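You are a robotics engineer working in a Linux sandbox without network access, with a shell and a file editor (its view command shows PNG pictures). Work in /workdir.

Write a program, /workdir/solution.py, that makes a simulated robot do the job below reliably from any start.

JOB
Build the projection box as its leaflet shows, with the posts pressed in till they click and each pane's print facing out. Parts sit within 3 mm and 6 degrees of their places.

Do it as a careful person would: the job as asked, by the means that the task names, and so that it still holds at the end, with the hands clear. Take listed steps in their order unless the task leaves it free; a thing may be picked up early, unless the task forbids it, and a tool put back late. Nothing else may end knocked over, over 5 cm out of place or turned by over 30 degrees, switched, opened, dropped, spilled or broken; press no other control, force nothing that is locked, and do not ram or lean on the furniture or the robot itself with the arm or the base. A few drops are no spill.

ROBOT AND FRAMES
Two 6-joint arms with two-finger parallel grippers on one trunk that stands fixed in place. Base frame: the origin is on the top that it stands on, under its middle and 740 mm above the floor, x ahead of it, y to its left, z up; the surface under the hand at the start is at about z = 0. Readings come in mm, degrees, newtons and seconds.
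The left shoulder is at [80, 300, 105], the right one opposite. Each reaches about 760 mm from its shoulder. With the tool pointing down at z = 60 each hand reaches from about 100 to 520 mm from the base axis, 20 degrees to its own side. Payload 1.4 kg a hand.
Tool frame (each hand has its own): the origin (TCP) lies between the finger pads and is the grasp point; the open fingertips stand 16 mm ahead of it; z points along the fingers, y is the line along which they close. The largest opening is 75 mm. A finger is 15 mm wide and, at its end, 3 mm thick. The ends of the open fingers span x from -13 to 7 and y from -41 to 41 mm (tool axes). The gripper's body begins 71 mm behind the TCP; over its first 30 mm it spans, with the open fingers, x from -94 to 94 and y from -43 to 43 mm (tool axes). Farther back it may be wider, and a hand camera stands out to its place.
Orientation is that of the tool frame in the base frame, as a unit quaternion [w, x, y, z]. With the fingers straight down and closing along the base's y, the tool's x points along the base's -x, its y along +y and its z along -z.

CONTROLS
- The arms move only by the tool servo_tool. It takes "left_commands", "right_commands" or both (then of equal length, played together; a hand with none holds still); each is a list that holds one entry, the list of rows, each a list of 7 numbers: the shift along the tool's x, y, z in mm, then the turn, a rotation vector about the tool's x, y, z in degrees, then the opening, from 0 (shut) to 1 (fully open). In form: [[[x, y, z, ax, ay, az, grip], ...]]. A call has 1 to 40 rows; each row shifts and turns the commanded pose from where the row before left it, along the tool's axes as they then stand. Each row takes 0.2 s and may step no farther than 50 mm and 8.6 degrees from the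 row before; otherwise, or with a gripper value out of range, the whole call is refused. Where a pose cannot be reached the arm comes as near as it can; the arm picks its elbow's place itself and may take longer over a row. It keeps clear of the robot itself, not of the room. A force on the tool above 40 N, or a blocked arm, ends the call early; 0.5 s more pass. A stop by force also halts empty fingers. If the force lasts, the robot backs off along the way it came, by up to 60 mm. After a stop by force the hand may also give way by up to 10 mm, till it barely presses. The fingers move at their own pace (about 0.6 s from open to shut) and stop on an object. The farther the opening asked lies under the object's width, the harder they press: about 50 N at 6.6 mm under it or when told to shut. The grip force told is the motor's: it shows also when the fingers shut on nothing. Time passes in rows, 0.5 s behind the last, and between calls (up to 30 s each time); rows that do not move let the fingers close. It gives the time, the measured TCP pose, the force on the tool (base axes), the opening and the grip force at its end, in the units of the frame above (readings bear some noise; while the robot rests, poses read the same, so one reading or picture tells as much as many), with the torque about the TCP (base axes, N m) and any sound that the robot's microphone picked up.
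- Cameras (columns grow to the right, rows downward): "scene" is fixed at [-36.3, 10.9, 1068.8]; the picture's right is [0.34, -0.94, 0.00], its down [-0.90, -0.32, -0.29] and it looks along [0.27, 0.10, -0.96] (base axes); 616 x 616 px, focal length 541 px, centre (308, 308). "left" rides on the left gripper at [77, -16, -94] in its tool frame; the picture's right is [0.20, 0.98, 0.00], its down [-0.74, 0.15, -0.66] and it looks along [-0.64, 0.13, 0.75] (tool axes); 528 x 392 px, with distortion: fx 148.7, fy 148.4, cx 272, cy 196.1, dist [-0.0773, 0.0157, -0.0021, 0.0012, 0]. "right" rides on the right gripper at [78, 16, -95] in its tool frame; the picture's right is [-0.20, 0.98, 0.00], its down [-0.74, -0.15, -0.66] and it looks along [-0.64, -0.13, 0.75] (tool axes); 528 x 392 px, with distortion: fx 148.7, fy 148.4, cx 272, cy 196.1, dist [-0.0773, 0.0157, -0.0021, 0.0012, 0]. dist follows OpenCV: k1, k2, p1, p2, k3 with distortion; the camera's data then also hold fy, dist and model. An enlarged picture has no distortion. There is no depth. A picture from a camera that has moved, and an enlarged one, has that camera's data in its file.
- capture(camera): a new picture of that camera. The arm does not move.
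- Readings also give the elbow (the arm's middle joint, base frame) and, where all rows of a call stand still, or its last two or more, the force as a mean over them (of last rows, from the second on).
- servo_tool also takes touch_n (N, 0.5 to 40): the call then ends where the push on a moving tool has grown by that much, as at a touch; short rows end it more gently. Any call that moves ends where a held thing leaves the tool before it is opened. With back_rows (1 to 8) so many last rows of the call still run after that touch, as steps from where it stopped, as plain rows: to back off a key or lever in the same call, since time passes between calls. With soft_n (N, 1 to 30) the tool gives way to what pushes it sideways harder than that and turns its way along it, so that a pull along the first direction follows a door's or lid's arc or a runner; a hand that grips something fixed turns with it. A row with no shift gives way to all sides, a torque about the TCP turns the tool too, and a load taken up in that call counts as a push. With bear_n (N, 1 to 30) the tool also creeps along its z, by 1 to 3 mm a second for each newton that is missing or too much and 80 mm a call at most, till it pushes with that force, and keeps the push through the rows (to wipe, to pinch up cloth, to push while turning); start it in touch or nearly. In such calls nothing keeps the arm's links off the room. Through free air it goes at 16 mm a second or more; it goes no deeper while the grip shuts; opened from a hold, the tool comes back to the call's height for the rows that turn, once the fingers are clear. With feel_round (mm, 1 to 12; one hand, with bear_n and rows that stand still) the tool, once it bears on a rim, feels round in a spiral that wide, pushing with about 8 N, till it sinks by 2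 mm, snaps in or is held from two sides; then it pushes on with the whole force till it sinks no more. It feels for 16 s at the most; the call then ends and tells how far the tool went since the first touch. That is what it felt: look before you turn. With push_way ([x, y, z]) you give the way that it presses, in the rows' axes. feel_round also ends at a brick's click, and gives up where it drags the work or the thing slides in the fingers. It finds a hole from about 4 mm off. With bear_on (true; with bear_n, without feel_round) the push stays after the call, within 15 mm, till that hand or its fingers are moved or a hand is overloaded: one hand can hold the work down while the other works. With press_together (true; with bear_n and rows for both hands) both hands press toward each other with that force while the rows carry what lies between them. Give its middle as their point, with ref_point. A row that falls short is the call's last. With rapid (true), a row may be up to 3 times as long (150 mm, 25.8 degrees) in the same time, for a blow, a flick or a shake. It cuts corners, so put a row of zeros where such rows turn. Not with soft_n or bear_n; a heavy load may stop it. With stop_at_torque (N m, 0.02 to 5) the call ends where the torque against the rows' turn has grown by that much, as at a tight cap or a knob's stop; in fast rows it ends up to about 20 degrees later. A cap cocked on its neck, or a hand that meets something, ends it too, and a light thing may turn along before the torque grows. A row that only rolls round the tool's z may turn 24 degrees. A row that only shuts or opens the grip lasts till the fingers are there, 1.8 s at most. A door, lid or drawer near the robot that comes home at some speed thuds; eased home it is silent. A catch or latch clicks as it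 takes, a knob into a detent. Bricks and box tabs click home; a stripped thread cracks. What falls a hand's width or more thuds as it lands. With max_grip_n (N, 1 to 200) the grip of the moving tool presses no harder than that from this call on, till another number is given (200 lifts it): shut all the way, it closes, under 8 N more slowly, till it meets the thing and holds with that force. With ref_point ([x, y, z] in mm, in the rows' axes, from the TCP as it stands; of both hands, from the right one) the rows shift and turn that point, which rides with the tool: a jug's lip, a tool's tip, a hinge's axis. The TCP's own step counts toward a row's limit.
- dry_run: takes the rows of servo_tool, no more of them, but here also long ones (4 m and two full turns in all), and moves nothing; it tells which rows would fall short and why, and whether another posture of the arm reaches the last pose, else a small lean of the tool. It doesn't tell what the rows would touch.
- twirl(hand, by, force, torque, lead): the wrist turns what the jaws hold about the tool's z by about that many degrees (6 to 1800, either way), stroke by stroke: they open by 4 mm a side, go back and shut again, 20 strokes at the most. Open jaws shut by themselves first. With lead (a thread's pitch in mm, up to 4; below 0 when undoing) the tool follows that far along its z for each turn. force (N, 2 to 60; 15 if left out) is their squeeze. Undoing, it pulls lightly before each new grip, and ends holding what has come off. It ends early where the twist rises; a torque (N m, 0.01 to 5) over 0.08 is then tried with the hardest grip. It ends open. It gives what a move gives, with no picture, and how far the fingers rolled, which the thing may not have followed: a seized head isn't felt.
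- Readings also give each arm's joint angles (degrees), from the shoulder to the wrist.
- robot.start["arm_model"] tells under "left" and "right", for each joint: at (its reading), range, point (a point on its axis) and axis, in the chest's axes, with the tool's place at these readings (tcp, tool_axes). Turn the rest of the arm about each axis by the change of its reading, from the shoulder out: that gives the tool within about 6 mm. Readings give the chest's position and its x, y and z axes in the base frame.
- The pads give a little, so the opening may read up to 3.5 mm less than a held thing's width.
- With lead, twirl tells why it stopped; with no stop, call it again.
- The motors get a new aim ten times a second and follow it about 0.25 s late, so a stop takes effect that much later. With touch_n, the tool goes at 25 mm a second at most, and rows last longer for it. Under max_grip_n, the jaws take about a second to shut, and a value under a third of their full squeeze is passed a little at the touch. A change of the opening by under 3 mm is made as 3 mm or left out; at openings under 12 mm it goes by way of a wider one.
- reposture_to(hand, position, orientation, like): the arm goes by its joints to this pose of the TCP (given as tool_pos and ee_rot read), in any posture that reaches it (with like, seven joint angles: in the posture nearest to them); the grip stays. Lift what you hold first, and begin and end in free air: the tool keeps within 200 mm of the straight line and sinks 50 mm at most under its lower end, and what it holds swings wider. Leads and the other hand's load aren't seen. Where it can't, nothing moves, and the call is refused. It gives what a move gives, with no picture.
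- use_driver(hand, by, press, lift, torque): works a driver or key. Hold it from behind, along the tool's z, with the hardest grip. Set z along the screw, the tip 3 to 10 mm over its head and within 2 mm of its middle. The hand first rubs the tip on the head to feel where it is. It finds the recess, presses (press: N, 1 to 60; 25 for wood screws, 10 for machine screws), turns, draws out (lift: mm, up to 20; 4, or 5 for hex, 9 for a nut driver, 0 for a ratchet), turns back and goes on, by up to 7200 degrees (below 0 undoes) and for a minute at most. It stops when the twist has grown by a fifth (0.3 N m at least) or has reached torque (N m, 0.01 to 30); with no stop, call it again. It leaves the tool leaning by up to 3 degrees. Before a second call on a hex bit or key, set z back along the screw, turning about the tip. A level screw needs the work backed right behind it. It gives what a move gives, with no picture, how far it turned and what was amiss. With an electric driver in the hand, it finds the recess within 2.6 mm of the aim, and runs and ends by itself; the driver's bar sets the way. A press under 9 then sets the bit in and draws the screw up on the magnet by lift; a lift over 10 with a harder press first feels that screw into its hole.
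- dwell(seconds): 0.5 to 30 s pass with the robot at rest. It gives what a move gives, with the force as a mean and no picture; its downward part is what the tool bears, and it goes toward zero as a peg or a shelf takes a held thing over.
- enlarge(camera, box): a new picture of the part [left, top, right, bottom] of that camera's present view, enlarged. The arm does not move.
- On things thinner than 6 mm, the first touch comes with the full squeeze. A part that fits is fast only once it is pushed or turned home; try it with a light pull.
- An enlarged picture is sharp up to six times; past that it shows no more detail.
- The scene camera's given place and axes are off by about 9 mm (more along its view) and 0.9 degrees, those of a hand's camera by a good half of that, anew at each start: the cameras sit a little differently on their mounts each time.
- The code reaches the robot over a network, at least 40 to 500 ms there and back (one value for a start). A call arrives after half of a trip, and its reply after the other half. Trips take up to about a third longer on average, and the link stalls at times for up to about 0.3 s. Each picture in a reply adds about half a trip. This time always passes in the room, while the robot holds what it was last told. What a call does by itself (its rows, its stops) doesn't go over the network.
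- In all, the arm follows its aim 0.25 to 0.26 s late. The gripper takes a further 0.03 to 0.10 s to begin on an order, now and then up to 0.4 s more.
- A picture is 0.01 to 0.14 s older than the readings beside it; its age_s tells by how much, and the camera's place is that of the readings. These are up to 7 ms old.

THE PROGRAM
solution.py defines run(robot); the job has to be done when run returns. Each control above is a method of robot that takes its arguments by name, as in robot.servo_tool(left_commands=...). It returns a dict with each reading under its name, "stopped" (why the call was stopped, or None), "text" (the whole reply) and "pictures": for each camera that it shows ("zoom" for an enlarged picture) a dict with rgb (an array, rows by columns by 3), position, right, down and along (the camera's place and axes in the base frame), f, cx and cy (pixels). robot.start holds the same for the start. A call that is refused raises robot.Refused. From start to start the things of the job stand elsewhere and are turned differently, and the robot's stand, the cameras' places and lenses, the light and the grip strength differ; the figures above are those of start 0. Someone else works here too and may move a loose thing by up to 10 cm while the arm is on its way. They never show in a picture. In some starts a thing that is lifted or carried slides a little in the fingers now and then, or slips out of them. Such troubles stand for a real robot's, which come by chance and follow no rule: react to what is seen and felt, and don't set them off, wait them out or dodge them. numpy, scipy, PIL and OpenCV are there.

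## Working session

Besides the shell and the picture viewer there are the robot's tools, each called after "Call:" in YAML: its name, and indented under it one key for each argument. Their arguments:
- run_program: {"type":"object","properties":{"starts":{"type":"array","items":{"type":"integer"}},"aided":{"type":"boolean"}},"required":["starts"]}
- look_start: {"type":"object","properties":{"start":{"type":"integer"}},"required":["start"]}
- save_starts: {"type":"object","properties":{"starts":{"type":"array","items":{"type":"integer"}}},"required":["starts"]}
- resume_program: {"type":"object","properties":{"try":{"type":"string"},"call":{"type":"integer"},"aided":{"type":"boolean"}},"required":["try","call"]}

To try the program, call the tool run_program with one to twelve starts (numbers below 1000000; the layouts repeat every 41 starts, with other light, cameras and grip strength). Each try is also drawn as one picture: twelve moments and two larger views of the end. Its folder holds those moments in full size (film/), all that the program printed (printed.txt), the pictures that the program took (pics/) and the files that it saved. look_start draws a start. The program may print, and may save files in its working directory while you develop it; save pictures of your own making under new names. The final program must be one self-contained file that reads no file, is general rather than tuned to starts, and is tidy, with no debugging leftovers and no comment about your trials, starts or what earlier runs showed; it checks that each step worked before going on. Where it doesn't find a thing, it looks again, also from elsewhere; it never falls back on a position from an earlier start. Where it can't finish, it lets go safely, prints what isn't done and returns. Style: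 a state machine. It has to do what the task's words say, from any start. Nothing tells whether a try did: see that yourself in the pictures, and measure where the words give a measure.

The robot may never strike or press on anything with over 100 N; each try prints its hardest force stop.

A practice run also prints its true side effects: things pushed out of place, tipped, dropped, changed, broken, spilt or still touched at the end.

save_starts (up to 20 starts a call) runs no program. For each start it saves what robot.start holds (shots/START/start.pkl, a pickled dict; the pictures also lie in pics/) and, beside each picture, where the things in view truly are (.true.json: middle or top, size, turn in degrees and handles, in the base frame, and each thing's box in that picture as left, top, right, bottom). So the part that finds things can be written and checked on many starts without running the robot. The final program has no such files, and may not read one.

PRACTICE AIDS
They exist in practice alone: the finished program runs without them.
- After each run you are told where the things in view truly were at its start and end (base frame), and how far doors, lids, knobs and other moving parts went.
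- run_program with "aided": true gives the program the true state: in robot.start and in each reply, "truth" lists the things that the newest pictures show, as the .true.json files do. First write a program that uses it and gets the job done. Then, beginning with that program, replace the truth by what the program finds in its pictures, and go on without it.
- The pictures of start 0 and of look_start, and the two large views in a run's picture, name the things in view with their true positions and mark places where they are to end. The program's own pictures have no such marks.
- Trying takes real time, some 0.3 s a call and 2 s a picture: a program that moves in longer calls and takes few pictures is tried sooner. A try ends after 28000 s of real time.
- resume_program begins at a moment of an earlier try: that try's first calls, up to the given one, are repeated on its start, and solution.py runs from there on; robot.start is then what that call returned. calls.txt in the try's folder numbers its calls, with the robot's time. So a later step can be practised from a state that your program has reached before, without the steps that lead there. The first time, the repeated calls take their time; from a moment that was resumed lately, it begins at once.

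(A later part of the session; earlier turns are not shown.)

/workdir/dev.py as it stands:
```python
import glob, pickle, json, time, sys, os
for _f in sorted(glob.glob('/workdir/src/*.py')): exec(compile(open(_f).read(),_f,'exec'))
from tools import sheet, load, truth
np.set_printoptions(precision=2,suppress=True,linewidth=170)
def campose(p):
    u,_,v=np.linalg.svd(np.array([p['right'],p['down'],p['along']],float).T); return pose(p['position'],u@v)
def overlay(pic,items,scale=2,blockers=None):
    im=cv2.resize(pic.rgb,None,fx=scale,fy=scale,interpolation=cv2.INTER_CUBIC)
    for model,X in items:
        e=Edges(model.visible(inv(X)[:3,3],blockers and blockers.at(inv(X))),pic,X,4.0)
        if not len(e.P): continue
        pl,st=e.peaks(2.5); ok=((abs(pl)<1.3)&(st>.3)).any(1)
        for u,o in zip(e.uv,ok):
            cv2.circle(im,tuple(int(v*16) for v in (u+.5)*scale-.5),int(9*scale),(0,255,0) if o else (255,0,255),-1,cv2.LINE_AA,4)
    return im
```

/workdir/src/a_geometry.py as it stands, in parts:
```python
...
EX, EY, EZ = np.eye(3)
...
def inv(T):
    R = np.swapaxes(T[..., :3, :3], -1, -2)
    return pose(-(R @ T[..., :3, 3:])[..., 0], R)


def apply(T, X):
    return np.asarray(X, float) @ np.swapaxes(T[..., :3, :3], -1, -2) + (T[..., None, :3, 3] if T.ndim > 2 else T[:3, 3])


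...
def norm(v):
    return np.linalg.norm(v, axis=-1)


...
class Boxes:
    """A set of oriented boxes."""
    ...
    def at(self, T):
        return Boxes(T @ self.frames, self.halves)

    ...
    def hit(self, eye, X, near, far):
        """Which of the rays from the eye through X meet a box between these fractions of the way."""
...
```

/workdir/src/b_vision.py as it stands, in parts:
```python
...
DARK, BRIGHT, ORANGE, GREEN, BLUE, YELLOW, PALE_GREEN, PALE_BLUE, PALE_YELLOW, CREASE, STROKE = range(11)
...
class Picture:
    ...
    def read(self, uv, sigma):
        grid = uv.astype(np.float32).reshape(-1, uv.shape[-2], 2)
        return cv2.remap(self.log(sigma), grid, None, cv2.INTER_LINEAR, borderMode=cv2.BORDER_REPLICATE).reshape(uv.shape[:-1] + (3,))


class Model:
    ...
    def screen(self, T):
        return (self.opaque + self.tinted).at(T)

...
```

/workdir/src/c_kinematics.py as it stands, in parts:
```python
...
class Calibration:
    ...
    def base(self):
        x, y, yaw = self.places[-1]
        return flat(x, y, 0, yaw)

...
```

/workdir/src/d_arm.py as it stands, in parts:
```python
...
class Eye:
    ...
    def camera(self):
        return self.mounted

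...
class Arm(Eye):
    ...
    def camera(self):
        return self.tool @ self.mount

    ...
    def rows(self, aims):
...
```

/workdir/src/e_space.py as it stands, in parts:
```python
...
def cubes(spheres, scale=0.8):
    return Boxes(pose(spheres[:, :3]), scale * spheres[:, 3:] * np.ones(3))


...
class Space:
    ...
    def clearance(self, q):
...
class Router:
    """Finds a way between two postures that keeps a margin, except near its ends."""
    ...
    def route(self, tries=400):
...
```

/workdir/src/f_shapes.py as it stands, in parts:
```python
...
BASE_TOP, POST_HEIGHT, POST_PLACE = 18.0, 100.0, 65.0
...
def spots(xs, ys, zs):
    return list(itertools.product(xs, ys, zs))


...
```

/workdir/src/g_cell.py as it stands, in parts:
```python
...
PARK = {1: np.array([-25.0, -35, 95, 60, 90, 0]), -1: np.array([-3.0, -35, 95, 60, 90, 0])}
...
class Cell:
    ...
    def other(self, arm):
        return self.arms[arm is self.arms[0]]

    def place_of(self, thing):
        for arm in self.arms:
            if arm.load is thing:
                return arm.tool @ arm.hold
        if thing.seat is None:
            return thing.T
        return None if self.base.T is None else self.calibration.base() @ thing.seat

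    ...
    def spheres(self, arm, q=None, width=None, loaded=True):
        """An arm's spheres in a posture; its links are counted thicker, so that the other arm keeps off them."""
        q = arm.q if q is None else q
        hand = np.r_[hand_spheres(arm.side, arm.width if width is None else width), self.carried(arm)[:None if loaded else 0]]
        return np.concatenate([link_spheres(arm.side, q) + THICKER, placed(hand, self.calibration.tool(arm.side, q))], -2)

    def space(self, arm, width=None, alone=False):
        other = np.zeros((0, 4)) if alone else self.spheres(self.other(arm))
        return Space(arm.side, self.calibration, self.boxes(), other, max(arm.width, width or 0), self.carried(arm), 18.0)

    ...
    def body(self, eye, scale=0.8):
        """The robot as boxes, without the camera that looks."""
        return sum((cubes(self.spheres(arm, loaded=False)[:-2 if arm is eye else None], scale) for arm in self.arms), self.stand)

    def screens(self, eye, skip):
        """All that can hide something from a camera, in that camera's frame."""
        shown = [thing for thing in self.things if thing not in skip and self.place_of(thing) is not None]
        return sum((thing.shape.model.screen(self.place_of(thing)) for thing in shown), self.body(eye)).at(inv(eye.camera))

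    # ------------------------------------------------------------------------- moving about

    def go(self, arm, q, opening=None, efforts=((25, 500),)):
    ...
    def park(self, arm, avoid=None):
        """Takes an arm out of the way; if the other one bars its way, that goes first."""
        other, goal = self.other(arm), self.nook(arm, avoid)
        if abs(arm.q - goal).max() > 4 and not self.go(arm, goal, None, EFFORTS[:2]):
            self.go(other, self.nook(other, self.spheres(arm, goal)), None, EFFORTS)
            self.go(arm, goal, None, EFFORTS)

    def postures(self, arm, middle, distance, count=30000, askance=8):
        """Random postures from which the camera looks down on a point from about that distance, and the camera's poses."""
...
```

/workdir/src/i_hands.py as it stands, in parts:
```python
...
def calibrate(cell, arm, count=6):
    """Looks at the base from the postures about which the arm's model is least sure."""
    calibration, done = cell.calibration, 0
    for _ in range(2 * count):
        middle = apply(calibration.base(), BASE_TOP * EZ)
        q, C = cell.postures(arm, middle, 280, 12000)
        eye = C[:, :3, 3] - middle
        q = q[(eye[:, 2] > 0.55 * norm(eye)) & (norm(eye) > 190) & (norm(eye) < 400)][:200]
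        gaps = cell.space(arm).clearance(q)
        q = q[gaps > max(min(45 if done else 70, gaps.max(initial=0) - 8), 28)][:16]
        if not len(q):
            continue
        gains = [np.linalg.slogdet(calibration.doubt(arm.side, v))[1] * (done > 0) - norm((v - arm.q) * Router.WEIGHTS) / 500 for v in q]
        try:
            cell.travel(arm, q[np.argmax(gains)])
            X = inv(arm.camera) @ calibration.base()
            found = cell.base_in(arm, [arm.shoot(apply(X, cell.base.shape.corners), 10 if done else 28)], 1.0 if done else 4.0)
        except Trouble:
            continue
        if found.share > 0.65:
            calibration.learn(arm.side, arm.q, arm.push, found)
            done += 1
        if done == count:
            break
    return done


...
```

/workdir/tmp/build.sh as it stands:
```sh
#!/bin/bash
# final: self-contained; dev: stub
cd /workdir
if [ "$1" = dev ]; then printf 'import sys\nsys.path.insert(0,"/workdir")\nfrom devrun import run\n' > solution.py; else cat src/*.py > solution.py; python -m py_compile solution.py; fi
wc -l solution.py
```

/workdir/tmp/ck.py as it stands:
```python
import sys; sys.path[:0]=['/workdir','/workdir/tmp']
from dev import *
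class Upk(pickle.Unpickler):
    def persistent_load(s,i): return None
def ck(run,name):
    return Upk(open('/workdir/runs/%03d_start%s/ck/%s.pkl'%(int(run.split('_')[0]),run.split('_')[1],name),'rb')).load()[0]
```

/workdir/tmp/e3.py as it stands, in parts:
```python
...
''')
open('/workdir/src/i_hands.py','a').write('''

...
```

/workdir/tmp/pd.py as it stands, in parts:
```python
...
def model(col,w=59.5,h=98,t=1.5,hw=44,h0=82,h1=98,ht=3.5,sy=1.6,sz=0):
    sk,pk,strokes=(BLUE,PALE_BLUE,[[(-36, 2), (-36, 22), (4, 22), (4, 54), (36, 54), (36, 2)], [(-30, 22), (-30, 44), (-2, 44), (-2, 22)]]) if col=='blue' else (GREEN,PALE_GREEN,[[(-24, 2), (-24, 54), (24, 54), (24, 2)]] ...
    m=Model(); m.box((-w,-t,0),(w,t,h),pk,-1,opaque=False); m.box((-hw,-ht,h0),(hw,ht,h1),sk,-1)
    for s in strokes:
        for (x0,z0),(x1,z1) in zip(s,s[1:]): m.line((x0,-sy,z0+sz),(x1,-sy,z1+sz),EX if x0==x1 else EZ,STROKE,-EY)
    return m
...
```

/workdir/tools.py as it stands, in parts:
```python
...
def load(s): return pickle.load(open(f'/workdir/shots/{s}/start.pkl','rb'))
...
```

```bash
cd /workdir && cat > tmp/d2.py <<'EOF'
from ck import *
job=ck('59_1075','73_calibrate'); cell=job.cell
B=cell.calibration.base()
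for arm in cell.arms: arm.q=PARK[arm.side].copy()
eye=cell.scene.camera[:3,3]
pts=apply(B,cell.base.shape.model.rows[:,:3])
print('share of base edge points hidden by the stand box',cell.stand.hit(eye,pts,0.0,0.98).mean())
print('scene cameras of saved starts, share of the worktop middle hidden by the stand box')
grid=np.array(spots(range(150,450,20),range(-300,300,20),[10]),float)
for s in sorted(map(int,os.listdir('/workdir/shots'))):
    p=np.array(load(s)['pictures']['scene']['position'],float); h=cell.stand.hit(p,grid,0.0,0.98).mean()
    if h>0: print(s,p.round(),round(h,2))
for d in sorted(glob.glob('/workdir/runs/059_*')):
    p=np.array(json.load(open(d+'/pics/000_scene.json'))['position'],float) if 'position' in json.load(open(d+'/pics/000_scene.json')) else None
    print(d,p, None if p is None else cell.stand.hit(p,grid,0.0,0.98).mean())
EOF
cd tmp && python d2.py; grep -n "stand\b\|\.body(" ../src/*.py; ls ../runs | tail -30
```

```text
share of base edge points hidden by the stand box 0.7815384615384615
scene cameras of saved starts, share of the worktop middle hidden by the stand box
0 [ -36.   11. 1069.] 0.44
1 [-150.  815.  821.] 0.0
2 [ -52.  252. 1416.] 0.05
4 [   6.  235. 1100.] 0.0
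8 [ -86.   52. 1438.] 0.11
10 [-202.  412. 1372.] 0.12
11 [ -86.   21. 1045.] 0.77
13 [ -71.  354. 1414.] 0.03
16 [-178.  734. 1217.] 0.01
19 [-215.  943. 1512.] 0.01
21 [ -70. -198. 1375.] 0.09
22 [-142. 1144.  424.] 0.02
24 [  -5.  198. 1070.] 0.03
26 [-182. -301.  910.] 0.17
28 [-130.  142. 1058.] 0.42
29 [-956. 1318. 1563.] 0.16
30 [-293.  433.  726.] 0.19
31 [  18.  -37. 1097.] 0.04
32 [-462. 1154. 1342.] 0.04
33 [-214.  473.  774.] 0.1
34 [-132.  -21. 1417.] 0.21
36 [ -69.  -48. 1074.] 0.56
37 [-1303.  1679.   590.] 0.28
38 [-148. -303.  886.] 0.13
39 [-426. 1321. 1159.] 0.02
42 [-454.  926. 1038.] 0.08
43 [ -53.  191. 1054.] 0.15
44 [ -55.  185. 1039.] 0.16
../src/g_cell.py:61:        self.stand = Boxes.spanning((-60, -55, 0), (55, 55, 800))
../src/g_cell.py:63:            self.stand += Boxes.spanning((10, y - 110, 0), (110, y + 110, 22), (10, y - 50, 0), (110, y + 50, 70))
../src/g_cell.py:113:        return sum((thing.shape.solid.at(T) for thing, T in self.standing(skip)), self.stand + self.fence())
../src/g_cell.py:146:        return sum((cubes(self.spheres(arm, loaded=False)[:-2 if arm is eye else None], scale) for arm in self.arms), self.stand)
../src/g_cell.py:151:        return sum((thing.shape.model.screen(self.place_of(thing)) for thing in shown), self.body(eye)).at(inv(eye.camera))
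../src/g_cell.py:225:                      self.stand + cubes(self.spheres(self.other(arm), loaded=False)))
../src/h_find.py:25:    covers = sum((t.shape.solid.at(T) for t, T in alike), cell.body(eye, 1.0) if DARK in kinds else Boxes())
../src/h_plan.py:63:                gaps = np.minimum(own_gap(link_spheres(arm.side, aims), hand), gap_to(self.cell.stand, hand) + 15)
057_start1024
057_start1025
057_start1026
057_start1027
057_start1028
057_start1029
057_start1030
057_start1031
057_start1032
057_start1033
057_start1034
057_start1035
058_start1034
058_start1036
058_start1037
058_start1038
058_start1039
058_start1040
058_start1055
058_start1075
058_start1116
058_start344
058_start345
058_start347
059_start1034
059_start1038
059_start1075
059_start344
059_start345
059_start347Traceback (most recent call last):
  File "/workdir/tmp/d2.py", line 11, in <module>
    p=np.array(load(s)['pictures']['scene']['position'],float); h=cell.stand.hit(p,grid,0.0,0.98).mean()
               ~~~~^^^
  File "/workdir/tools.py", line 2, in load
    def load(s): return pickle.load(open(f'/workdir/shots/{s}/start.pkl','rb'))
                                    ~~~~^^^^^^^^^^^^^^^^^^^^^^^^^^^^^^^^^^^^^^
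FileNotFoundError: [Errno 2] No such file or directory: '/workdir/shots/78/start.pkl'
```

```bash
cd /workdir && nproc && (cd tmp && for s in 0 11 28 36 26 30 34 38 43 44; do echo $s; done | OMP_NUM_THREADS=1 xargs -P 5 -n 2 python findtest.py > before.txt 2>&1; sort -n before.txt)
python - <<'EOF'
import re
def sub(f,a,b):
    s=open(f).read(); assert s.count(a)==1,(f,a,s.count(a)); open(f,'w').write(s.replace(a,b))
sub('src/g_cell.py','''        """The robot as boxes, without the camera that looks."""
        return sum((cubes(self.spheres(arm, loaded=False)[:-2 if arm is eye else None], scale) for arm in self.arms), self.stand)
''','''        """The arms as boxes, without the camera that looks."""
        return sum((cubes(self.spheres(arm, loaded=False)[:-2 if arm is eye else None], scale) for arm in self.arms), Boxes())
''')
sub('src/g_cell.py','''        """All that can hide something from a camera, in that camera's frame."""
        shown = [thing for thing in self.things if thing not in skip and self.place_of(thing) is not None]
        return sum((thing.shape.model.screen(self.place_of(thing)) for thing in shown), self.body(eye)).at(inv(eye.camera))
''','''        """All that can hide something from a camera, in that camera's frame.
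        The stand's outline is too generous for the fixed camera, which may be right behind it."""
        shown = [thing for thing in self.things if thing not in skip and self.place_of(thing) is not None]
        robot = self.body(eye) + (Boxes() if eye is self.scene else self.stand)
        return sum((thing.shape.model.screen(self.place_of(thing)) for thing in shown), robot).at(inv(eye.camera))
''')
sub('src/h_find.py','cell.body(eye, 1.0) if DARK in kinds','cell.body(eye, 1.0) + cell.stand if DARK in kinds')
sub('src/i_hands.py','''    """Looks at the base from the postures about which the arm's model is least sure."""
    calibration, done = cell.calibration, 0
    for _ in range(2 * count):
''','''    """Looks at the base from the postures about which the arm's model is least sure. Where few are free, more are tested."""
    calibration, done = cell.calibration, 0
    cell.park(cell.other(arm))
    for attempt in range(2 * count):
''')
sub('src/i_hands.py','''        q, C = cell.postures(arm, middle, 280, 12000)
        eye = C[:, :3, 3] - middle
        q = q[(eye[:, 2] > 0.55 * norm(eye)) & (norm(eye) > 190) & (norm(eye) < 400)][:200]
''','''        effort = (1 + attempt - done) ** 2
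        q, C = cell.postures(arm, middle, 280, 9000 + 3000 * effort)
        eye = C[:, :3, 3] - middle
        q = q[(eye[:, 2] > 0.55 * norm(eye)) & (norm(eye) > 190) & (norm(eye) < 400)][:200 * effort]
''')
EOF
(cd tmp && for s in 0 11 28 36 26 30 34 38 43 44; do echo $s; done | OMP_NUM_THREADS=1 xargs -P 5 -n 2 python findtest.py > after.txt 2>&1; echo; sort -n after.txt)
```

```text
2
 0  lea:1.00 bas:-- blo:-- bos:0.79 top:-- blu:0.67 gre:0.86 pos:0.82 pos:-- pos:-- pos:-- 58s
11  lea:0.99 bas:0.60 blo:-- bos:-- top:-- blu:-- gre:-- pos:-- pos:-- pos:-- pos:-- 30s
26  lea:0.95 bas:0.99 blo:-- bos:-- top:-- blu:0.88 gre:0.75 pos:-- pos:-- pos:-- pos:-- 59s
28  lea:1.00 bas:0.89 blo:0.97 bos:0.80 top:0.86 blu:-- gre:-- pos:-- pos:-- pos:-- pos:-- 31s
30  lea:1.00 bas:0.92 blo:0.91 bos:0.96 top:-- blu:-- gre:-- pos:-- pos:-- pos:-- pos:-- 40s
34  lea:1.00 bas:0.92 blo:0.99 bos:-- top:0.89 blu:0.72 gre:0.80 pos:0.81 pos:-- pos:-- pos:-- 61s
36  lea:1.00 bas:-- blo:-- bos:0.79 top:-- blu:0.74 gre:0.68 pos:0.79 pos:0.73 pos:0.62 pos:-- 63s
38  lea:1.00 bas:1.00 blo:-- bos:-- top:-- blu:0.87 gre:0.76 pos:0.87 pos:0.88 pos:-- pos:-- 54s
43  lea:1.00 bas:0.98 blo:0.98 bos:0.71 top:0.92 blu:-- gre:0.75 pos:0.84 pos:-- pos:-- pos:-- 67s
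44  lea:1.00 bas:0.98 blo:0.96 bos:-- top:-- blu:-- gre:0.72 pos:-- pos:-- pos:-- pos:-- 42s

 0  lea:1.00 bas:0.98 blo:-- bos:0.79 top:-- blu:0.70 gre:0.87 pos:0.83 pos:-- pos:-- pos:-- 60s
11  lea:0.99 bas:0.98 blo:-- bos:-- top:-- blu:0.73 gre:0.69 pos:-- pos:-- pos:-- pos:-- 47s
26  lea:0.95 bas:0.99 blo:0.70 bos:0.80 top:0.62 blu:0.88 gre:0.75 pos:-- pos:-- pos:-- pos:-- 120s
28  lea:1.00 bas:0.89 blo:0.97 bos:0.80 top:0.86 blu:-- gre:0.66 pos:-- pos:-- pos:-- pos:-- 61s
30  lea:1.00 bas:0.93 blo:0.91 bos:0.96 top:-- blu:-- gre:-- pos:-- pos:-- pos:-- pos:-- 21s
34  lea:1.00 bas:0.99 blo:0.99 bos:-- top:0.89 blu:0.71 gre:0.84 pos:0.80 pos:-- pos:-- pos:-- 61s
36  lea:1.00 bas:0.96 blo:-- bos:0.79 top:-- blu:0.74 gre:0.68 pos:0.81 pos:0.73 pos:0.66 pos:-- 69s
38  lea:1.00 bas:1.00 blo:0.78 bos:0.90 top:-- blu:0.87 gre:0.76 pos:0.87 pos:0.87 pos:-- pos:-- 84s
43  lea:1.00 bas:0.98 blo:0.98 bos:0.71 top:0.92 blu:0.62 gre:0.73 pos:0.85 pos:-- pos:-- pos:-- 70s
44  lea:1.00 bas:0.98 blo:0.96 bos:-- top:-- blu:-- gre:0.69 pos:-- pos:-- pos:-- pos:-- 53s
```

```bash
cd /workdir && python - <<'EOF'
def sub(f,a,b):
    s=open(f).read(); assert s.count(a)==1,(f,a,s.count(a)); open(f,'w').write(s.replace(a,b))
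sub('src/i_hands.py','effort = (1 + attempt - done) ** 2','effort = min(1 + attempt - done, 3) ** 2')
EOF
cat > tmp/d3.py <<'EOF'
from ck import *
import resource
job=ck('59_1075','73_calibrate'); cell=job.cell
L,R=cell.arms
t=time.time(); p=Router(cell.space(R),R.q,PARK[-1],25).route(700); print('right to park',p is not None,round(time.time()-t,1))
R.q=PARK[-1].copy()
for arm in cell.arms:
  for effort in (1,1,4,4,9,9,9):
    t=time.time()
    middle = apply(cell.calibration.base(), BASE_TOP * EZ)
    q, C = cell.postures(arm, middle, 280, 9000+3000*effort)
    eye = C[:, :3, 3] - middle
    q = q[(eye[:, 2] > 0.55 * norm(eye)) & (norm(eye) > 190) & (norm(eye) < 400)][:200*effort]
    gaps = cell.space(arm).clearance(q)
    print(arm.name,effort,len(q),(gaps>28).sum(),np.sort(gaps)[::-1][:5].round(),'%.1fs'%(time.time()-t),resource.getrusage(0).ru_maxrss//1024,'MB')
EOF
cd tmp && python d3.py; grep -n "def clearance" -A28 ../src/e_space.py
```

```text
right to park True 0.0
left 1 200 8 [53. 49. 49. 46. 45.] 0.0s 94 MB
left 1 200 17 [73. 54. 54. 53. 49.] 0.0s 94 MB
left 4 800 41 [73. 73. 70. 67. 67.] 0.1s 125 MB
left 4 800 48 [86. 76. 74. 72. 66.] 0.1s 125 MB
left 9 1800 102 [85. 80. 78. 76. 76.] 0.2s 177 MB
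left 9 1800 83 [89. 69. 68. 67. 63.] 0.1s 178 MB
left 9 1800 85 [79. 73. 72. 70. 70.] 0.1s 178 MB
right 1 200 0 [17. 10. 10.  8.  5.] 0.0s 178 MB
right 1 200 0 [20. 20. 17.  6.  5.] 0.0s 178 MB
right 4 800 3 [46. 42. 29. 28. 23.] 0.1s 178 MB
right 4 800 1 [34. 20. 18. 17. 17.] 0.1s 178 MB
right 9 1470 5 [38. 38. 33. 32. 31.] 0.1s 178 MB
right 9 1478 5 [41. 34. 29. 29. 29.] 0.1s 178 MB
right 9 1493 7 [43. 37. 32. 31. 29.] 0.1s 178 MB
71:    def clearance(self, q):
72-        q = np.nan_to_num(q, nan=90.0)
73-        links, hand = link_spheres(self.side, q), placed(self.hand, self.calibration.tool(self.side, q))
74-        spheres = np.concatenate([links[..., 3:, :], hand], -2)
75-        low = hand[..., 2] - hand[..., 3]
76-        gaps = [gap_to(self.boxes, spheres), own_gap(links, hand),
77-                low[..., :TIPS].min(-1) - self.floor, low[..., TIPS:self.bare].min(-1) - CLUTTER,
78-                low[..., self.bare:].min(-1, initial=999) - self.floor, (links[..., 5:, 2] - links[..., 5:, 3]).min(-1) - CLUTTER]
79-        if len(self.other):
80-            gaps.append(gap_between(np.concatenate([links[..., 3:, :] + THICKER, hand], -2), self.other))
81-        return np.min(gaps, 0)
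82-
83-
84-class Router:
85-    """Finds a way between two postures that keeps a margin, except near its ends."""
86-
87-    WEIGHTS = np.array([7.0, 7.0, 6.0, 4.5, 3.5, 2.2])
88-
89-    def __init__(self, space, start, goal, margin=25.0):
90-        self.space, self.ends, self.margin = space, np.array([start, goal]), margin
91-        self.slack = np.minimum(space.clearance(self.ends), margin) - 1.5
92-
93-    def length(self, a, b):
94-        return norm((b - a) * self.WEIGHTS)
95-
96-    def free(self, a, b):
97-        """How far the straight way from a to b is free, as a fraction."""
98-        t = np.linspace(0, 1, int(self.length(a, b) / 14) + 2)
99-        q = a + (b - a) * t[:, None]
```

```bash
cd /workdir && echo '{"setbacks":11}' > tmp/cfg.json && tmp/build.sh final && cp solution.py tmp/solution_060.py && cp -r src src_bak_060 && (python -m pyflakes solution.py 2>/dev/null | head); grep -n "open(\|pickle\|import " solution.py; diff tmp/solution_059.py solution.py
```

```text
2584 solution.py
7:import contextlib
8:import itertools
10:import cv2
11:import numpy as np
12:from scipy.spatial.transform import Rotation
1445,1446c1445,1446
<         """The robot as boxes, without the camera that looks."""
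<         return sum((cubes(self.spheres(arm, loaded=False)[:-2 if arm is eye else None], scale) for arm in self.arms), self.stand)
---
>         """The arms as boxes, without the camera that looks."""
>         return sum((cubes(self.spheres(arm, loaded=False)[:-2 if arm is eye else None], scale) for arm in self.arms), Boxes())
1449c1449,1450
<         """All that can hide something from a camera, in that camera's frame."""
---
>         """All that can hide something from a camera, in that camera's frame.
>         The stand's outline is too generous for the fixed camera, which may be right behind it."""
1451c1452,1453
<         return sum((thing.shape.model.screen(self.place_of(thing)) for thing in shown), self.body(eye)).at(inv(eye.camera))
---
>         robot = self.body(eye) + (Boxes() if eye is self.scene else self.stand)
>         return sum((thing.shape.model.screen(self.place_of(thing)) for thing in shown), robot).at(inv(eye.camera))
1639c1641
<     covers = sum((t.shape.solid.at(T) for t, T in alike), cell.body(eye, 1.0) if DARK in kinds else Boxes())
---
>     covers = sum((t.shape.solid.at(T) for t, T in alike), cell.body(eye, 1.0) + cell.stand if DARK in kinds else Boxes())
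1931c1933
<     """Looks at the base from the postures about which the arm's model is least sure."""
---
>     """Looks at the base from the postures about which the arm's model is least sure. Where few are free, more are tested."""
1933c1935,1936
<     for _ in range(2 * count):
---
>     cell.park(cell.other(arm))
>     for attempt in range(2 * count):
1935c1938,1939
<         q, C = cell.postures(arm, middle, 280, 12000)
---
>         effort = min(1 + attempt - done, 3) ** 2
>         q, C = cell.postures(arm, middle, 280, 9000 + 3000 * effort)
1937c1941
<         q = q[(eye[:, 2] > 0.55 * norm(eye)) & (norm(eye) > 190) & (norm(eye) < 400)][:200]
---
>         q = q[(eye[:, 2] > 0.55 * norm(eye)) & (norm(eye) > 190) & (norm(eye) < 400)][:200 * effort]
```

Call:
run_program:
  starts: [1075,1041,1042,1043,1044,1045,1046,1047,1048,1049,1050,1051]
  aided: false

```text
start 1075: the program ran to its end; ended at 1941 s after 741 calls; force stops 0; side effects: none; picture: runs/060_start1075/film.png
truly, at the start (base frame, mm): projection base middle [253.0, -210.0, 15.0], turned -159.0 degrees; orange step block middle [159.0, -9.0, 35.0], turned 115.0 degrees; orange round boss middle [137.0, 165.0, 20.0], turned -93.0 degrees; blue pane middle [238.0, -531.0, 57.0], turned -86.0 degrees; green pane middle [323.0, -525.0, 57.0], turned -86.0 degrees; yellow pane middle [375.0, 145.0, 27.0], turned 78.0 degrees; grooved post middle [144.0, -457.0, 70.0], turned -86.0 degrees; grooved post middle [148.0, -517.0, 70.0], turned -86.0 degrees; grooved post middle [152.0, -577.0, 70.0], turned -86.0 degrees; grooved post middle [157.0, -637.0, 70.0], turned -86.0 degrees; projection box leaflet middle [576.0, -190.0, 133.0], turned -90.0 degrees; parts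 board middle [306.0, 125.0, 13.0], turned -90.0 degrees; parts board middle [265.0, -539.0, 14.0], turned -86.0 degrees; red drape middle [517.0, 610.0, 21.0], its own corners [[533.0, 645.0, 1.0], [431.0, 710.0, 1.0], [521.0, 528.0, 2.0], [614.0, 539.0, 1.0]], 24% lying open
truly, at the end (base frame, mm): projection base middle [253.0, -209.0, 15.0], turned -159.0 degrees; orange step block middle [253.0, -209.0, 45.0], turned -158.0 degrees; orange round boss middle [268.0, -203.0, 42.0], turned -104.0 degrees; blue pane middle [229.0, -149.0, 67.0], turned -159.0 degrees; green pane middle [192.0, -233.0, 67.0], turned -69.0 degrees; yellow pane middle [253.0, -209.0, 129.0], turned -159.0 degrees; grooved post middle [290.0, -125.0, 68.0], turned 21.0 degrees; grooved post middle [215.0, -293.0, 68.0], turned 21.0 degrees; grooved post middle [337.0, -247.0, 68.0], turned 21.0 degrees; grooved post middle [169.0, -172.0, 68.0], turned 20.0 degrees; projection box leaflet middle [576.0, -190.0, 133.0], turned -90.0 degrees; parts board middle [265.0, -539.0, 14.0], turned -86.0 degrees; parts board middle [306.0, 125.0, 13.0], turned -90.0 degrees
The projection box is built.

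start 1041: the program ran to its end; ended at 1427 s after 639 calls; force stops 0; side effects: none; picture: runs/060_start1041/film.png
truly, at the start (base frame, mm): projection base middle [242.0, 126.0, 15.0], turned 172.0 degrees; orange step block middle [178.0, 521.0, 33.0], turned 20.0 degrees; orange round boss middle [475.0, 350.0, 28.0], turned -119.0 degrees; blue pane middle [305.0, -162.0, 57.0], turned -89.0 degrees; green pane middle [390.0, -160.0, 57.0], turned -89.0 degrees; yellow pane middle [396.0, 496.0, 27.0], turned -170.0 degrees; grooved post middle [215.0, -84.0, 70.0], turned -89.0 degrees; grooved post middle [216.0, -144.0, 70.0], turned -89.0 degrees; grooved post middle [218.0, -204.0, 70.0], turned -89.0 degrees; grooved post middle [219.0, -264.0, 70.0], turned -89.0 degrees; parts board middle [332.0, -171.0, 14.0], turned -89.0 degrees; parts board middle [356.0, 475.0, 13.0], turned -90.0 degrees; projection box leaflet middle [626.0, 160.0, 133.0], turned -90.0 degrees
truly, at the end (base frame, mm): projection base middle [242.0, 126.0, 15.0], turned 172.0 degrees; orange step block middle [242.0, 126.0, 45.0], turned 173.0 degrees; orange round boss middle [257.0, 124.0, 42.0], turned -129.0 degrees; blue pane middle [251.0, 190.0, 67.0], turned 172.0 degrees; green pane middle [177.0, 135.0, 67.0], turned -98.0 degrees; yellow pane middle [242.0, 126.0, 129.0], turned 172.0 degrees; grooved post middle [296.0, 52.0, 68.0], turned -9.0 degrees; grooved post middle [187.0, 199.0, 68.0], turned -8.0 degrees; grooved post middle [315.0, 180.0, 68.0], turned -98.0 degrees; grooved post middle [168.0, 71.0, 68.0], turned -9.0 degrees; parts board middle [332.0, -171.0, 14.0], turned -89.0 degrees; parts board middle [356.0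, 475.0, 13.0], turned -90.0 degrees
The projection box is built.

start 1042: the program ran to its end; ended at 1791 s after 781 calls; force stops 0; side effects: none; picture: runs/060_start1042/film.png
truly, at the start (base frame, mm): projection base middle [264.0, -170.0, 15.0], turned -152.0 degrees; orange step block middle [159.0, 55.0, 35.0], turned 10.0 degrees; orange round boss middle [155.0, 190.0, 28.0], turned -175.0 degrees; blue pane middle [248.0, -526.0, 57.0], turned -90.0 degrees; green pane middle [333.0, -526.0, 57.0], turned -90.0 degrees; yellow pane middle [355.0, 183.0, 27.0], turned -149.0 degrees; grooved post middle [159.0, -446.0, 70.0], turned -90.0 degrees; grooved post middle [159.0, -506.0, 70.0], turned -90.0 degrees; grooved post middle [159.0, -566.0, 70.0], turned -90.0 degrees; grooved post middle [159.0, -626.0, 70.0], turned -90.0 degrees; projection box leaflet middle [571.0, -207.0, 133.0], turned -93.0 degrees; parts board middle [297.0, 165.0, 13.0], turned -88.0 degrees; parts board middle [274.0, -536.0, 14.0], turned -90.0 degrees; red drape middle [517.0, 610.0, 21.0], its own corners [[533.0, 645.0, 1.0], [431.0, 710.0, 1.0], [521.0, 528.0, 2.0], [614.0, 539.0, 1.0]], 24% lying open
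truly, at the end (base frame, mm): projection base middle [263.0, -170.0, 15.0], turned -152.0 degrees; orange step block middle [263.0, -169.0, 45.0], turned -150.0 degrees; orange round boss middle [277.0, -161.0, 42.0], turned 64.0 degrees; blue pane middle [233.0, -113.0, 67.0], turned -152.0 degrees; green pane middle [206.0, -200.0, 67.0], turned -62.0 degrees; yellow pane middle [263.0, -170.0, 129.0], turned -152.0 degrees; grooved post middle [351.0, -197.0, 68.0], turned 29.0 degrees; grooved post middle [290.0, -82.0, 68.0], turned 28.0 degrees; grooved post middle [176.0, -143.0, 68.0], turned 27.0 degrees; grooved post middle [237.0, -258.0, 68.0], turned -62.0 degrees; projection box leaflet middle [571.0, -207.0, 133.0], turned -93.0 degrees; parts board middle [274.0, -536.0, 14.0], turned -90.0 degrees; parts board middle [297.0, 165.0, 13.0], turned -88.0 degrees
Setback in the state 'pick': a pose was not reached
The projection box is built.

start 1043: the program ran to its end; ended at 1301 s after 583 calls; force stops 0; side effects: none; picture: runs/060_start1043/film.png
truly, at the start (base frame, mm): projection base middle [287.0, 125.0, 15.0], turned -108.0 degrees; orange step block middle [307.0, 549.0, 35.0], turned 12.0 degrees; blue pane middle [318.0, -202.0, 57.0], turned -87.0 degrees; green pane middle [401.0, -197.0, 57.0], turned -87.0 degrees; yellow pane middle [459.0, 425.0, 26.0], turned -174.0 degrees; grooved post middle [225.0, -127.0, 70.0], turned -87.0 degrees; grooved post middle [228.0, -187.0, 70.0], turned -87.0 degrees; grooved post middle [232.0, -247.0, 70.0], turned -87.0 degrees; grooved post middle [235.0, -307.0, 70.0], turned -87.0 degrees; parts board middle [345.0, -211.0, 14.0], turned -87.0 degrees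; parts board middle [356.0, 425.0, 13.0], turned -90.0 degrees; projection box leaflet middle [626.0, 110.0, 133.0], turned -90.0 degrees
truly, at the end (base frame, mm): projection base middle [287.0, 125.0, 15.0], turned -108.0 degrees; orange step block middle [286.0, 126.0, 45.0], turned -107.0 degrees; orange round boss middle [290.0, 141.0, 42.0], turned -63.0 degrees; blue pane middle [224.0, 146.0, 67.0], turned -108.0 degrees; green pane middle [266.0, 63.0, 67.0], turned -18.0 degrees; yellow pane middle [287.0, 126.0, 129.0], turned -108.0 degrees; grooved post middle [246.0, 208.0, 68.0], turned -19.0 degrees; grooved post middle [328.0, 43.0, 68.0], turned -19.0 degrees; grooved post middle [204.0, 84.0, 68.0], turned -19.0 degrees; grooved post middle [369.0, 166.0, 68.0], turned -109.0 degrees; parts board middle [356.0, 425.0, 13.0], turned -90.0 degrees; parts board middle [345.0, -210.0, 14.0], turned -87.0 degrees
The projection box is built.

start 1044: the program ran to its end; ended at 1519 s after 650 calls; force stops 0; side effects: none; picture: runs/060_start1044/film.png
truly, at the start (base frame, mm): projection base middle [267.0, 146.0, 15.0], turned 174.0 degrees; orange step block middle [186.0, 411.0, 35.0], turned -62.0 degrees; orange round boss middle [493.0, 445.0, 28.0], turned -178.0 degrees; blue pane middle [313.0, -138.0, 57.0], turned -90.0 degrees; green pane middle [398.0, -138.0, 57.0], turned -90.0 degrees; yellow pane middle [358.0, 390.0, 22.0], turned -94.0 degrees; grooved post middle [224.0, -59.0, 70.0], turned -90.0 degrees; grooved post middle [224.0, -119.0, 70.0], turned -90.0 degrees; grooved post middle [224.0, -179.0, 70.0], turned -90.0 degrees; grooved post middle [225.0, -239.0, 70.0], turned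 -90.0 degrees; parts board middle [339.0, -148.0, 14.0], turned -90.0 degrees; parts board middle [343.0, 487.0, 13.0], turned -86.0 degrees; projection box leaflet middle [631.0, 177.0, 133.0], turned -90.0 degrees
truly, at the end (base frame, mm): projection base middle [267.0, 145.0, 15.0], turned 174.0 degrees; orange step block middle [266.0, 146.0, 45.0], turned 174.0 degrees; orange round boss middle [282.0, 144.0, 42.0], turned 141.0 degrees; blue pane middle [273.0, 210.0, 67.0], turned 174.0 degrees; green pane middle [202.0, 153.0, 67.0], turned -96.0 degrees; yellow pane middle [267.0, 146.0, 129.0], turned 174.0 degrees; grooved post middle [209.0, 217.0, 68.0], turned -97.0 degrees; grooved post middle [324.0, 74.0, 68.0], turned -7.0 degrees; grooved post middle [338.0, 203.0, 68.0], turned -96.0 degrees; grooved post middle [195.0, 88.0, 68.0], turned -96.0 degrees; parts board middle [343.0, 487.0, 13.0], turned -86.0 degrees; parts board middle [339.0, -148.0, 14.0], turned -90.0 degrees
Setback in the state 'locate': the post is not where it was
The projection box is built.

start 1045: the program ran to its end; ended at 1706 s after 690 calls; force stops 0; side effects: none; picture: runs/060_start1045/film.png
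truly, at the start (base frame, mm): projection base middle [222.0, 129.0, 15.0], turned 85.0 degrees; orange step block middle [177.0, 611.0, 32.0], turned -93.0 degrees; orange round boss middle [319.0, 372.0, 28.0], turned 75.0 degrees; blue pane middle [287.0, -143.0, 57.0], turned -88.0 degrees; green pane middle [371.0, -141.0, 57.0], turned -88.0 degrees; yellow pane middle [474.0, 522.0, 24.0], turned 12.0 degrees; grooved post middle [196.0, -66.0, 70.0], turned -88.0 degrees; grooved post middle [197.0, -126.0, 70.0], turned -88.0 degrees; grooved post middle [199.0, -186.0, 70.0], turned -88.0 degrees; grooved post middle [201.0, -246.0, 70.0], turned -88.0 degrees; parts board middle [313.0, -152.0, 14.0], turned -88.0 degrees; parts board middle [351.0, 494.0, 13.0], turned -92.0 degrees; projection box leaflet middle [611.0, 54.0, 133.0], turned -87.0 degrees
truly, at the end (base frame, mm): projection base middle [222.0, 129.0, 15.0], turned 85.0 degrees; orange step block middle [223.0, 130.0, 45.0], turned 85.0 degrees; orange round boss middle [221.0, 114.0, 42.0], turned -118.0 degrees; blue pane middle [287.0, 124.0, 67.0], turned 85.0 degrees; green pane middle [228.0, 194.0, 67.0], turned 175.0 degrees; yellow pane middle [222.0, 129.0, 129.0], turned 85.0 degrees; grooved post middle [282.0, 59.0, 68.0], turned -95.0 degrees; grooved post middle [163.0, 199.0, 68.0], turned -95.0 degrees; grooved post middle [152.0, 70.0, 68.0], turned -5.0 degrees; grooved post middle [293.0, 188.0, 68.0], turned -95.0 degrees; parts board middle [351.0, 494.0, 13.0], turned -92.0 degrees; parts board middle [313.0, -152.0, 14.0], turned -88.0 degrees
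The projection box is built.

start 1046: the program ran to its end; ended at 1481 s after 635 calls; force stops 0; side effects: none; picture: runs/060_start1046/film.png
truly, at the start (base frame, mm): projection base middle [385.0, 129.0, 15.0], turned 91.0 degrees; orange step block middle [201.0, 503.0, 35.0], turned 134.0 degrees; orange round boss middle [255.0, 338.0, 20.0], turned 115.0 degrees; blue pane middle [289.0, -154.0, 57.0], turned -92.0 degrees; green pane middle [374.0, -157.0, 57.0], turned -92.0 degrees; yellow pane middle [478.0, 533.0, 22.0], turned -167.0 degrees; grooved post middle [203.0, -71.0, 70.0], turned -92.0 degrees; grooved post middle [201.0, -131.0, 70.0], turned -92.0 degrees; grooved post middle [199.0, -191.0, 70.0], turned -92.0 degrees; grooved post middle [197.0, -251.0, 70.0], turned -92.0 degrees; parts board middle [315.0, -165.0, 14.0], turned -92.0 degrees; parts board middle [339.0, 515.0, 13.0], turned -86.0 degrees; projection box leaflet middle [624.0, 141.0, 133.0], turned -89.0 degrees
truly, at the end (base frame, mm): projection base middle [385.0, 129.0, 15.0], turned 91.0 degrees; orange step block middle [384.0, 129.0, 45.0], turned 90.0 degrees; orange round boss middle [385.0, 113.0, 42.0], turned -10.0 degrees; blue pane middle [450.0, 130.0, 67.0], turned 91.0 degrees; green pane middle [384.0, 194.0, 67.0], turned -179.0 degrees; yellow pane middle [385.0, 128.0, 129.0], turned 91.0 degrees; grooved post middle [451.0, 65.0, 68.0], turned 0.0 degrees; grooved post middle [321.0, 63.0, 68.0], turned 0.0 degrees; grooved post middle [449.0, 195.0, 68.0], turned 0.0 degrees; grooved post middle [319.0, 193.0, 68.0], turned -90.0 degrees; parts board middle [338.0, 515.0, 13.0], turned -86.0 degrees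; parts board middle [315.0, -164.0, 14.0], turned -92.0 degrees
The projection box is built.

start 1047: the program ran to its end; ended at 1429 s after 569 calls; force stops 0; side effects: none; picture: runs/060_start1047/film.png
truly, at the start (base frame, mm): projection base middle [312.0, -33.0, 15.0], turned -62.0 degrees; orange step block middle [197.0, 161.0, 35.0], turned -46.0 degrees; orange round boss middle [275.0, 205.0, 28.0], turned -163.0 degrees; blue pane middle [310.0, -380.0, 57.0], turned -99.0 degrees; green pane middle [393.0, -393.0, 57.0], turned -99.0 degrees; yellow pane middle [477.0, 324.0, 24.0], turned -167.0 degrees; grooved post middle [235.0, -286.0, 70.0], turned -99.0 degrees; grooved post middle [226.0, -345.0, 70.0], turned -99.0 degrees; grooved post middle [216.0, -405.0, 70.0], turned -99.0 degrees; grooved post middle [206.0, -464.0, 70.0], turned -96.0 degrees; parts board middle [356.0, 275.0, 13.0], turned -90.0 degrees; parts board middle [334.0, -394.0, 14.0], turned -99.0 degrees; projection box leaflet middle [626.0, -40.0, 133.0], turned -90.0 degrees
truly, at the end (base frame, mm): projection base middle [312.0, -33.0, 15.0], turned -62.0 degrees; orange step block middle [312.0, -32.0, 45.0], turned -62.0 degrees; orange round boss middle [305.0, -18.0, 42.0], turned -157.0 degrees; blue pane middle [256.0, -63.0, 67.0], turned -62.0 degrees; green pane middle [342.0, -90.0, 67.0], turned 28.0 degrees; yellow pane middle [312.0, -32.0, 129.0], turned -62.0 degrees; grooved post middle [339.0, 55.0, 68.0], turned -62.0 degrees; grooved post middle [285.0, -120.0, 68.0], turned -62.0 degrees; grooved post middle [225.0, -6.0, 68.0], turned -62.0 degrees; grooved post middle [400.0, -60.0, 68.0], turned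 -62.0 degrees; parts board middle [334.0, -394.0, 14.0], turned -99.0 degrees; parts board middle [356.0, 275.0, 13.0], turned -90.0 degrees
The projection box is built.

start 1048: the program ran to its end; ended at 1367 s after 576 calls; force stops 0; side effects: none; picture: runs/060_start1048/film.png
truly, at the start (base frame, mm): projection base middle [329.0, 167.0, 15.0], turned 135.0 degrees; orange step block middle [182.0, 540.0, 33.0], turned -101.0 degrees; orange round boss middle [349.0, 366.0, 28.0], turned -59.0 degrees; blue pane middle [321.0, -170.0, 57.0], turned -89.0 degrees; green pane middle [406.0, -169.0, 57.0], turned -89.0 degrees; yellow pane middle [436.0, 518.0, 25.0], turned 33.0 degrees; grooved post middle [231.0, -91.0, 70.0], turned -89.0 degrees; grooved post middle [232.0, -151.0, 70.0], turned -89.0 degrees; grooved post middle [233.0, -211.0, 70.0], turned -89.0 degrees; grooved post middle [233.0, -271.0, 70.0], turned -89.0 degrees; parts board middle [347.0, -179.0, 14.0], turned -89.0 degrees; parts board middle [356.0, 459.0, 13.0], turned -90.0 degrees; projection box leaflet middle [626.0, 160.0, 133.0], turned -90.0 degrees
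truly, at the end (base frame, mm): projection base middle [329.0, 167.0, 15.0], turned 135.0 degrees; orange step block middle [328.0, 167.0, 45.0], turned 134.0 degrees; orange round boss middle [340.0, 156.0, 42.0], turned -115.0 degrees; blue pane middle [375.0, 212.0, 67.0], turned 134.0 degrees; green pane middle [283.0, 213.0, 67.0], turned -136.0 degrees; yellow pane middle [329.0, 168.0, 129.0], turned 134.0 degrees; grooved post middle [421.0, 166.0, 68.0], turned -45.0 degrees; grooved post middle [237.0, 168.0, 68.0], turned -45.0 degrees; grooved post middle [330.0, 259.0, 68.0], turned -45.0 degrees; grooved post middle [328.0, 75.0, 68.0], turned -46.0 degrees; parts board middle [356.0, 459.0, 13.0], turned -90.0 degrees; parts board middle [347.0, -179.0, 14.0], turned -89.0 degrees
The projection box is built.

start 1049: the program ran to its end; ended at 1464 s after 596 calls; force stops 0; side effects: none; picture: runs/060_start1049/film.png
truly, at the start (base frame, mm): projection base middle [252.0, 45.0, 15.0], turned -40.0 degrees; orange step block middle [198.0, 261.0, 35.0], turned 161.0 degrees; orange round boss middle [429.0, 279.0, 28.0], turned -106.0 degrees; blue pane middle [308.0, -258.0, 57.0], turned -86.0 degrees; green pane middle [393.0, -253.0, 57.0], turned -86.0 degrees; yellow pane middle [336.0, 443.0, 25.0], turned 141.0 degrees; grooved post middle [214.0, -184.0, 70.0], turned -86.0 degrees; grooved post middle [218.0, -244.0, 70.0], turned -86.0 degrees; grooved post middle [222.0, -304.0, 70.0], turned -86.0 degrees; grooved post middle [226.0, -364.0, 70.0], turned -86.0 degrees; parts board middle [335.0, -266.0, 14.0], turned -86.0 degrees; parts board middle [289.0, 386.0, 13.0], turned -91.0 degrees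; projection box leaflet middle [631.0, 54.0, 133.0], turned -91.0 degrees
truly, at the end (base frame, mm): projection base middle [252.0, 45.0, 15.0], turned -40.0 degrees; orange step block middle [252.0, 46.0, 45.0], turned -41.0 degrees; orange round boss middle [240.0, 57.0, 42.0], turned 144.0 degrees; blue pane middle [209.0, -4.0, 67.0], turned -40.0 degrees; green pane middle [301.0, 3.0, 67.0], turned 50.0 degrees; yellow pane middle [252.0, 45.0, 129.0], turned -40.0 degrees; grooved post middle [244.0, 137.0, 68.0], turned -40.0 degrees; grooved post middle [160.0, 38.0, 68.0], turned 51.0 degrees; grooved post middle [343.0, 53.0, 68.0], turned -130.0 degrees; grooved post middle [259.0, -46.0, 68.0], turned -40.0 degrees; parts board middle [334.0, -265.0, 14.0], turned -87.0 degrees; parts board middle [289.0, 386.0, 13.0], turned -91.0 degrees
The projection box is built.

start 1050: the program ran to its end; ended at 1547 s after 626 calls; force stops 0; side effects: none; picture: runs/060_start1050/film.png
truly, at the start (base frame, mm): projection base middle [271.0, 133.0, 15.0], turned 10.0 degrees; orange step block middle [213.0, 344.0, 27.0], turned -174.0 degrees; orange round boss middle [329.0, 337.0, 20.0], turned 88.0 degrees; blue pane middle [293.0, -167.0, 57.0], turned -84.0 degrees; green pane middle [378.0, -159.0, 57.0], turned -84.0 degrees; yellow pane middle [338.0, 504.0, 27.0], turned -47.0 degrees; grooved post middle [197.0, -96.0, 70.0], turned -84.0 degrees; grooved post middle [203.0, -156.0, 70.0], turned -84.0 degrees; grooved post middle [209.0, -216.0, 70.0], turned -84.0 degrees; grooved post middle [215.0, -275.0, 70.0], turned -84.0 degrees; parts board middle [320.0, -174.0, 14.0], turned -84.0 degrees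; parts board middle [329.0, 505.0, 13.0], turned -101.0 degrees; projection box leaflet middle [626.0, 160.0, 133.0], turned -90.0 degrees
truly, at the end (base frame, mm): projection base middle [271.0, 133.0, 15.0], turned 10.0 degrees; orange step block middle [271.0, 134.0, 45.0], turned 8.0 degrees; orange round boss middle [255.0, 132.0, 42.0], turned 9.0 degrees; blue pane middle [282.0, 69.0, 67.0], turned 10.0 degrees; green pane middle [334.0, 145.0, 67.0], turned 100.0 degrees; yellow pane middle [270.0, 133.0, 129.0], turned 10.0 degrees; grooved post middle [195.0, 186.0, 68.0], turned 10.0 degrees; grooved post middle [323.0, 208.0, 68.0], turned -81.0 degrees; grooved post middle [346.0, 80.0, 68.0], turned -80.0 degrees; grooved post middle [218.0, 58.0, 68.0], turned 10.0 degrees; parts board middle [329.0, 505.0, 13.0], turned -101.0 degrees; parts board middle [320.0, -174.0, 14.0], turned -84.0 degrees
The projection box is built.

start 1051: the program ran to its end; ended at 1442 s after 569 calls; force stops 0; side effects: none; picture: runs/060_start1051/film.png
truly, at the start (base frame, mm): projection base middle [336.0, 165.0, 15.0], turned 19.0 degrees; orange step block middle [231.0, 388.0, 35.0], turned 104.0 degrees; orange round boss middle [215.0, 610.0, 28.0], turned 35.0 degrees; blue pane middle [301.0, -166.0, 57.0], turned -96.0 degrees; green pane middle [385.0, -175.0, 57.0], turned -96.0 degrees; yellow pane middle [461.0, 501.0, 25.0], turned 89.0 degrees; grooved post middle [221.0, -78.0, 70.0], turned -96.0 degrees; grooved post middle [214.0, -137.0, 70.0], turned -96.0 degrees; grooved post middle [208.0, -197.0, 70.0], turned -96.0 degrees; grooved post middle [202.0, -257.0, 70.0], turned -96.0 degrees;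 parts board middle [326.0, -179.0, 14.0], turned -96.0 degrees; parts board middle [345.0, 496.0, 13.0], turned -90.0 degrees; projection box leaflet middle [623.0, 92.0, 133.0], turned -88.0 degrees
truly, at the end (base frame, mm): projection base middle [335.0, 165.0, 15.0], turned 19.0 degrees; orange step block middle [335.0, 166.0, 45.0], turned 18.0 degrees; orange round boss middle [320.0, 161.0, 42.0], turned 53.0 degrees; blue pane middle [357.0, 104.0, 67.0], turned 19.0 degrees; green pane middle [396.0, 187.0, 67.0], turned 109.0 degrees; yellow pane middle [335.0, 166.0, 129.0], turned 19.0 degrees; grooved post middle [252.0, 205.0, 68.0], turned 19.0 degrees; grooved post middle [418.0, 125.0, 68.0], turned -71.0 degrees; grooved post middle [375.0, 248.0, 68.0], turned -71.0 degrees; grooved post middle [295.0, 83.0, 68.0], turned 19.0 degrees; parts board middle [345.0, 496.0, 13.0], turned -90.0 degrees; parts board middle [326.0, -178.0, 14.0], turned -96.0 degrees
The projection box is built.
```

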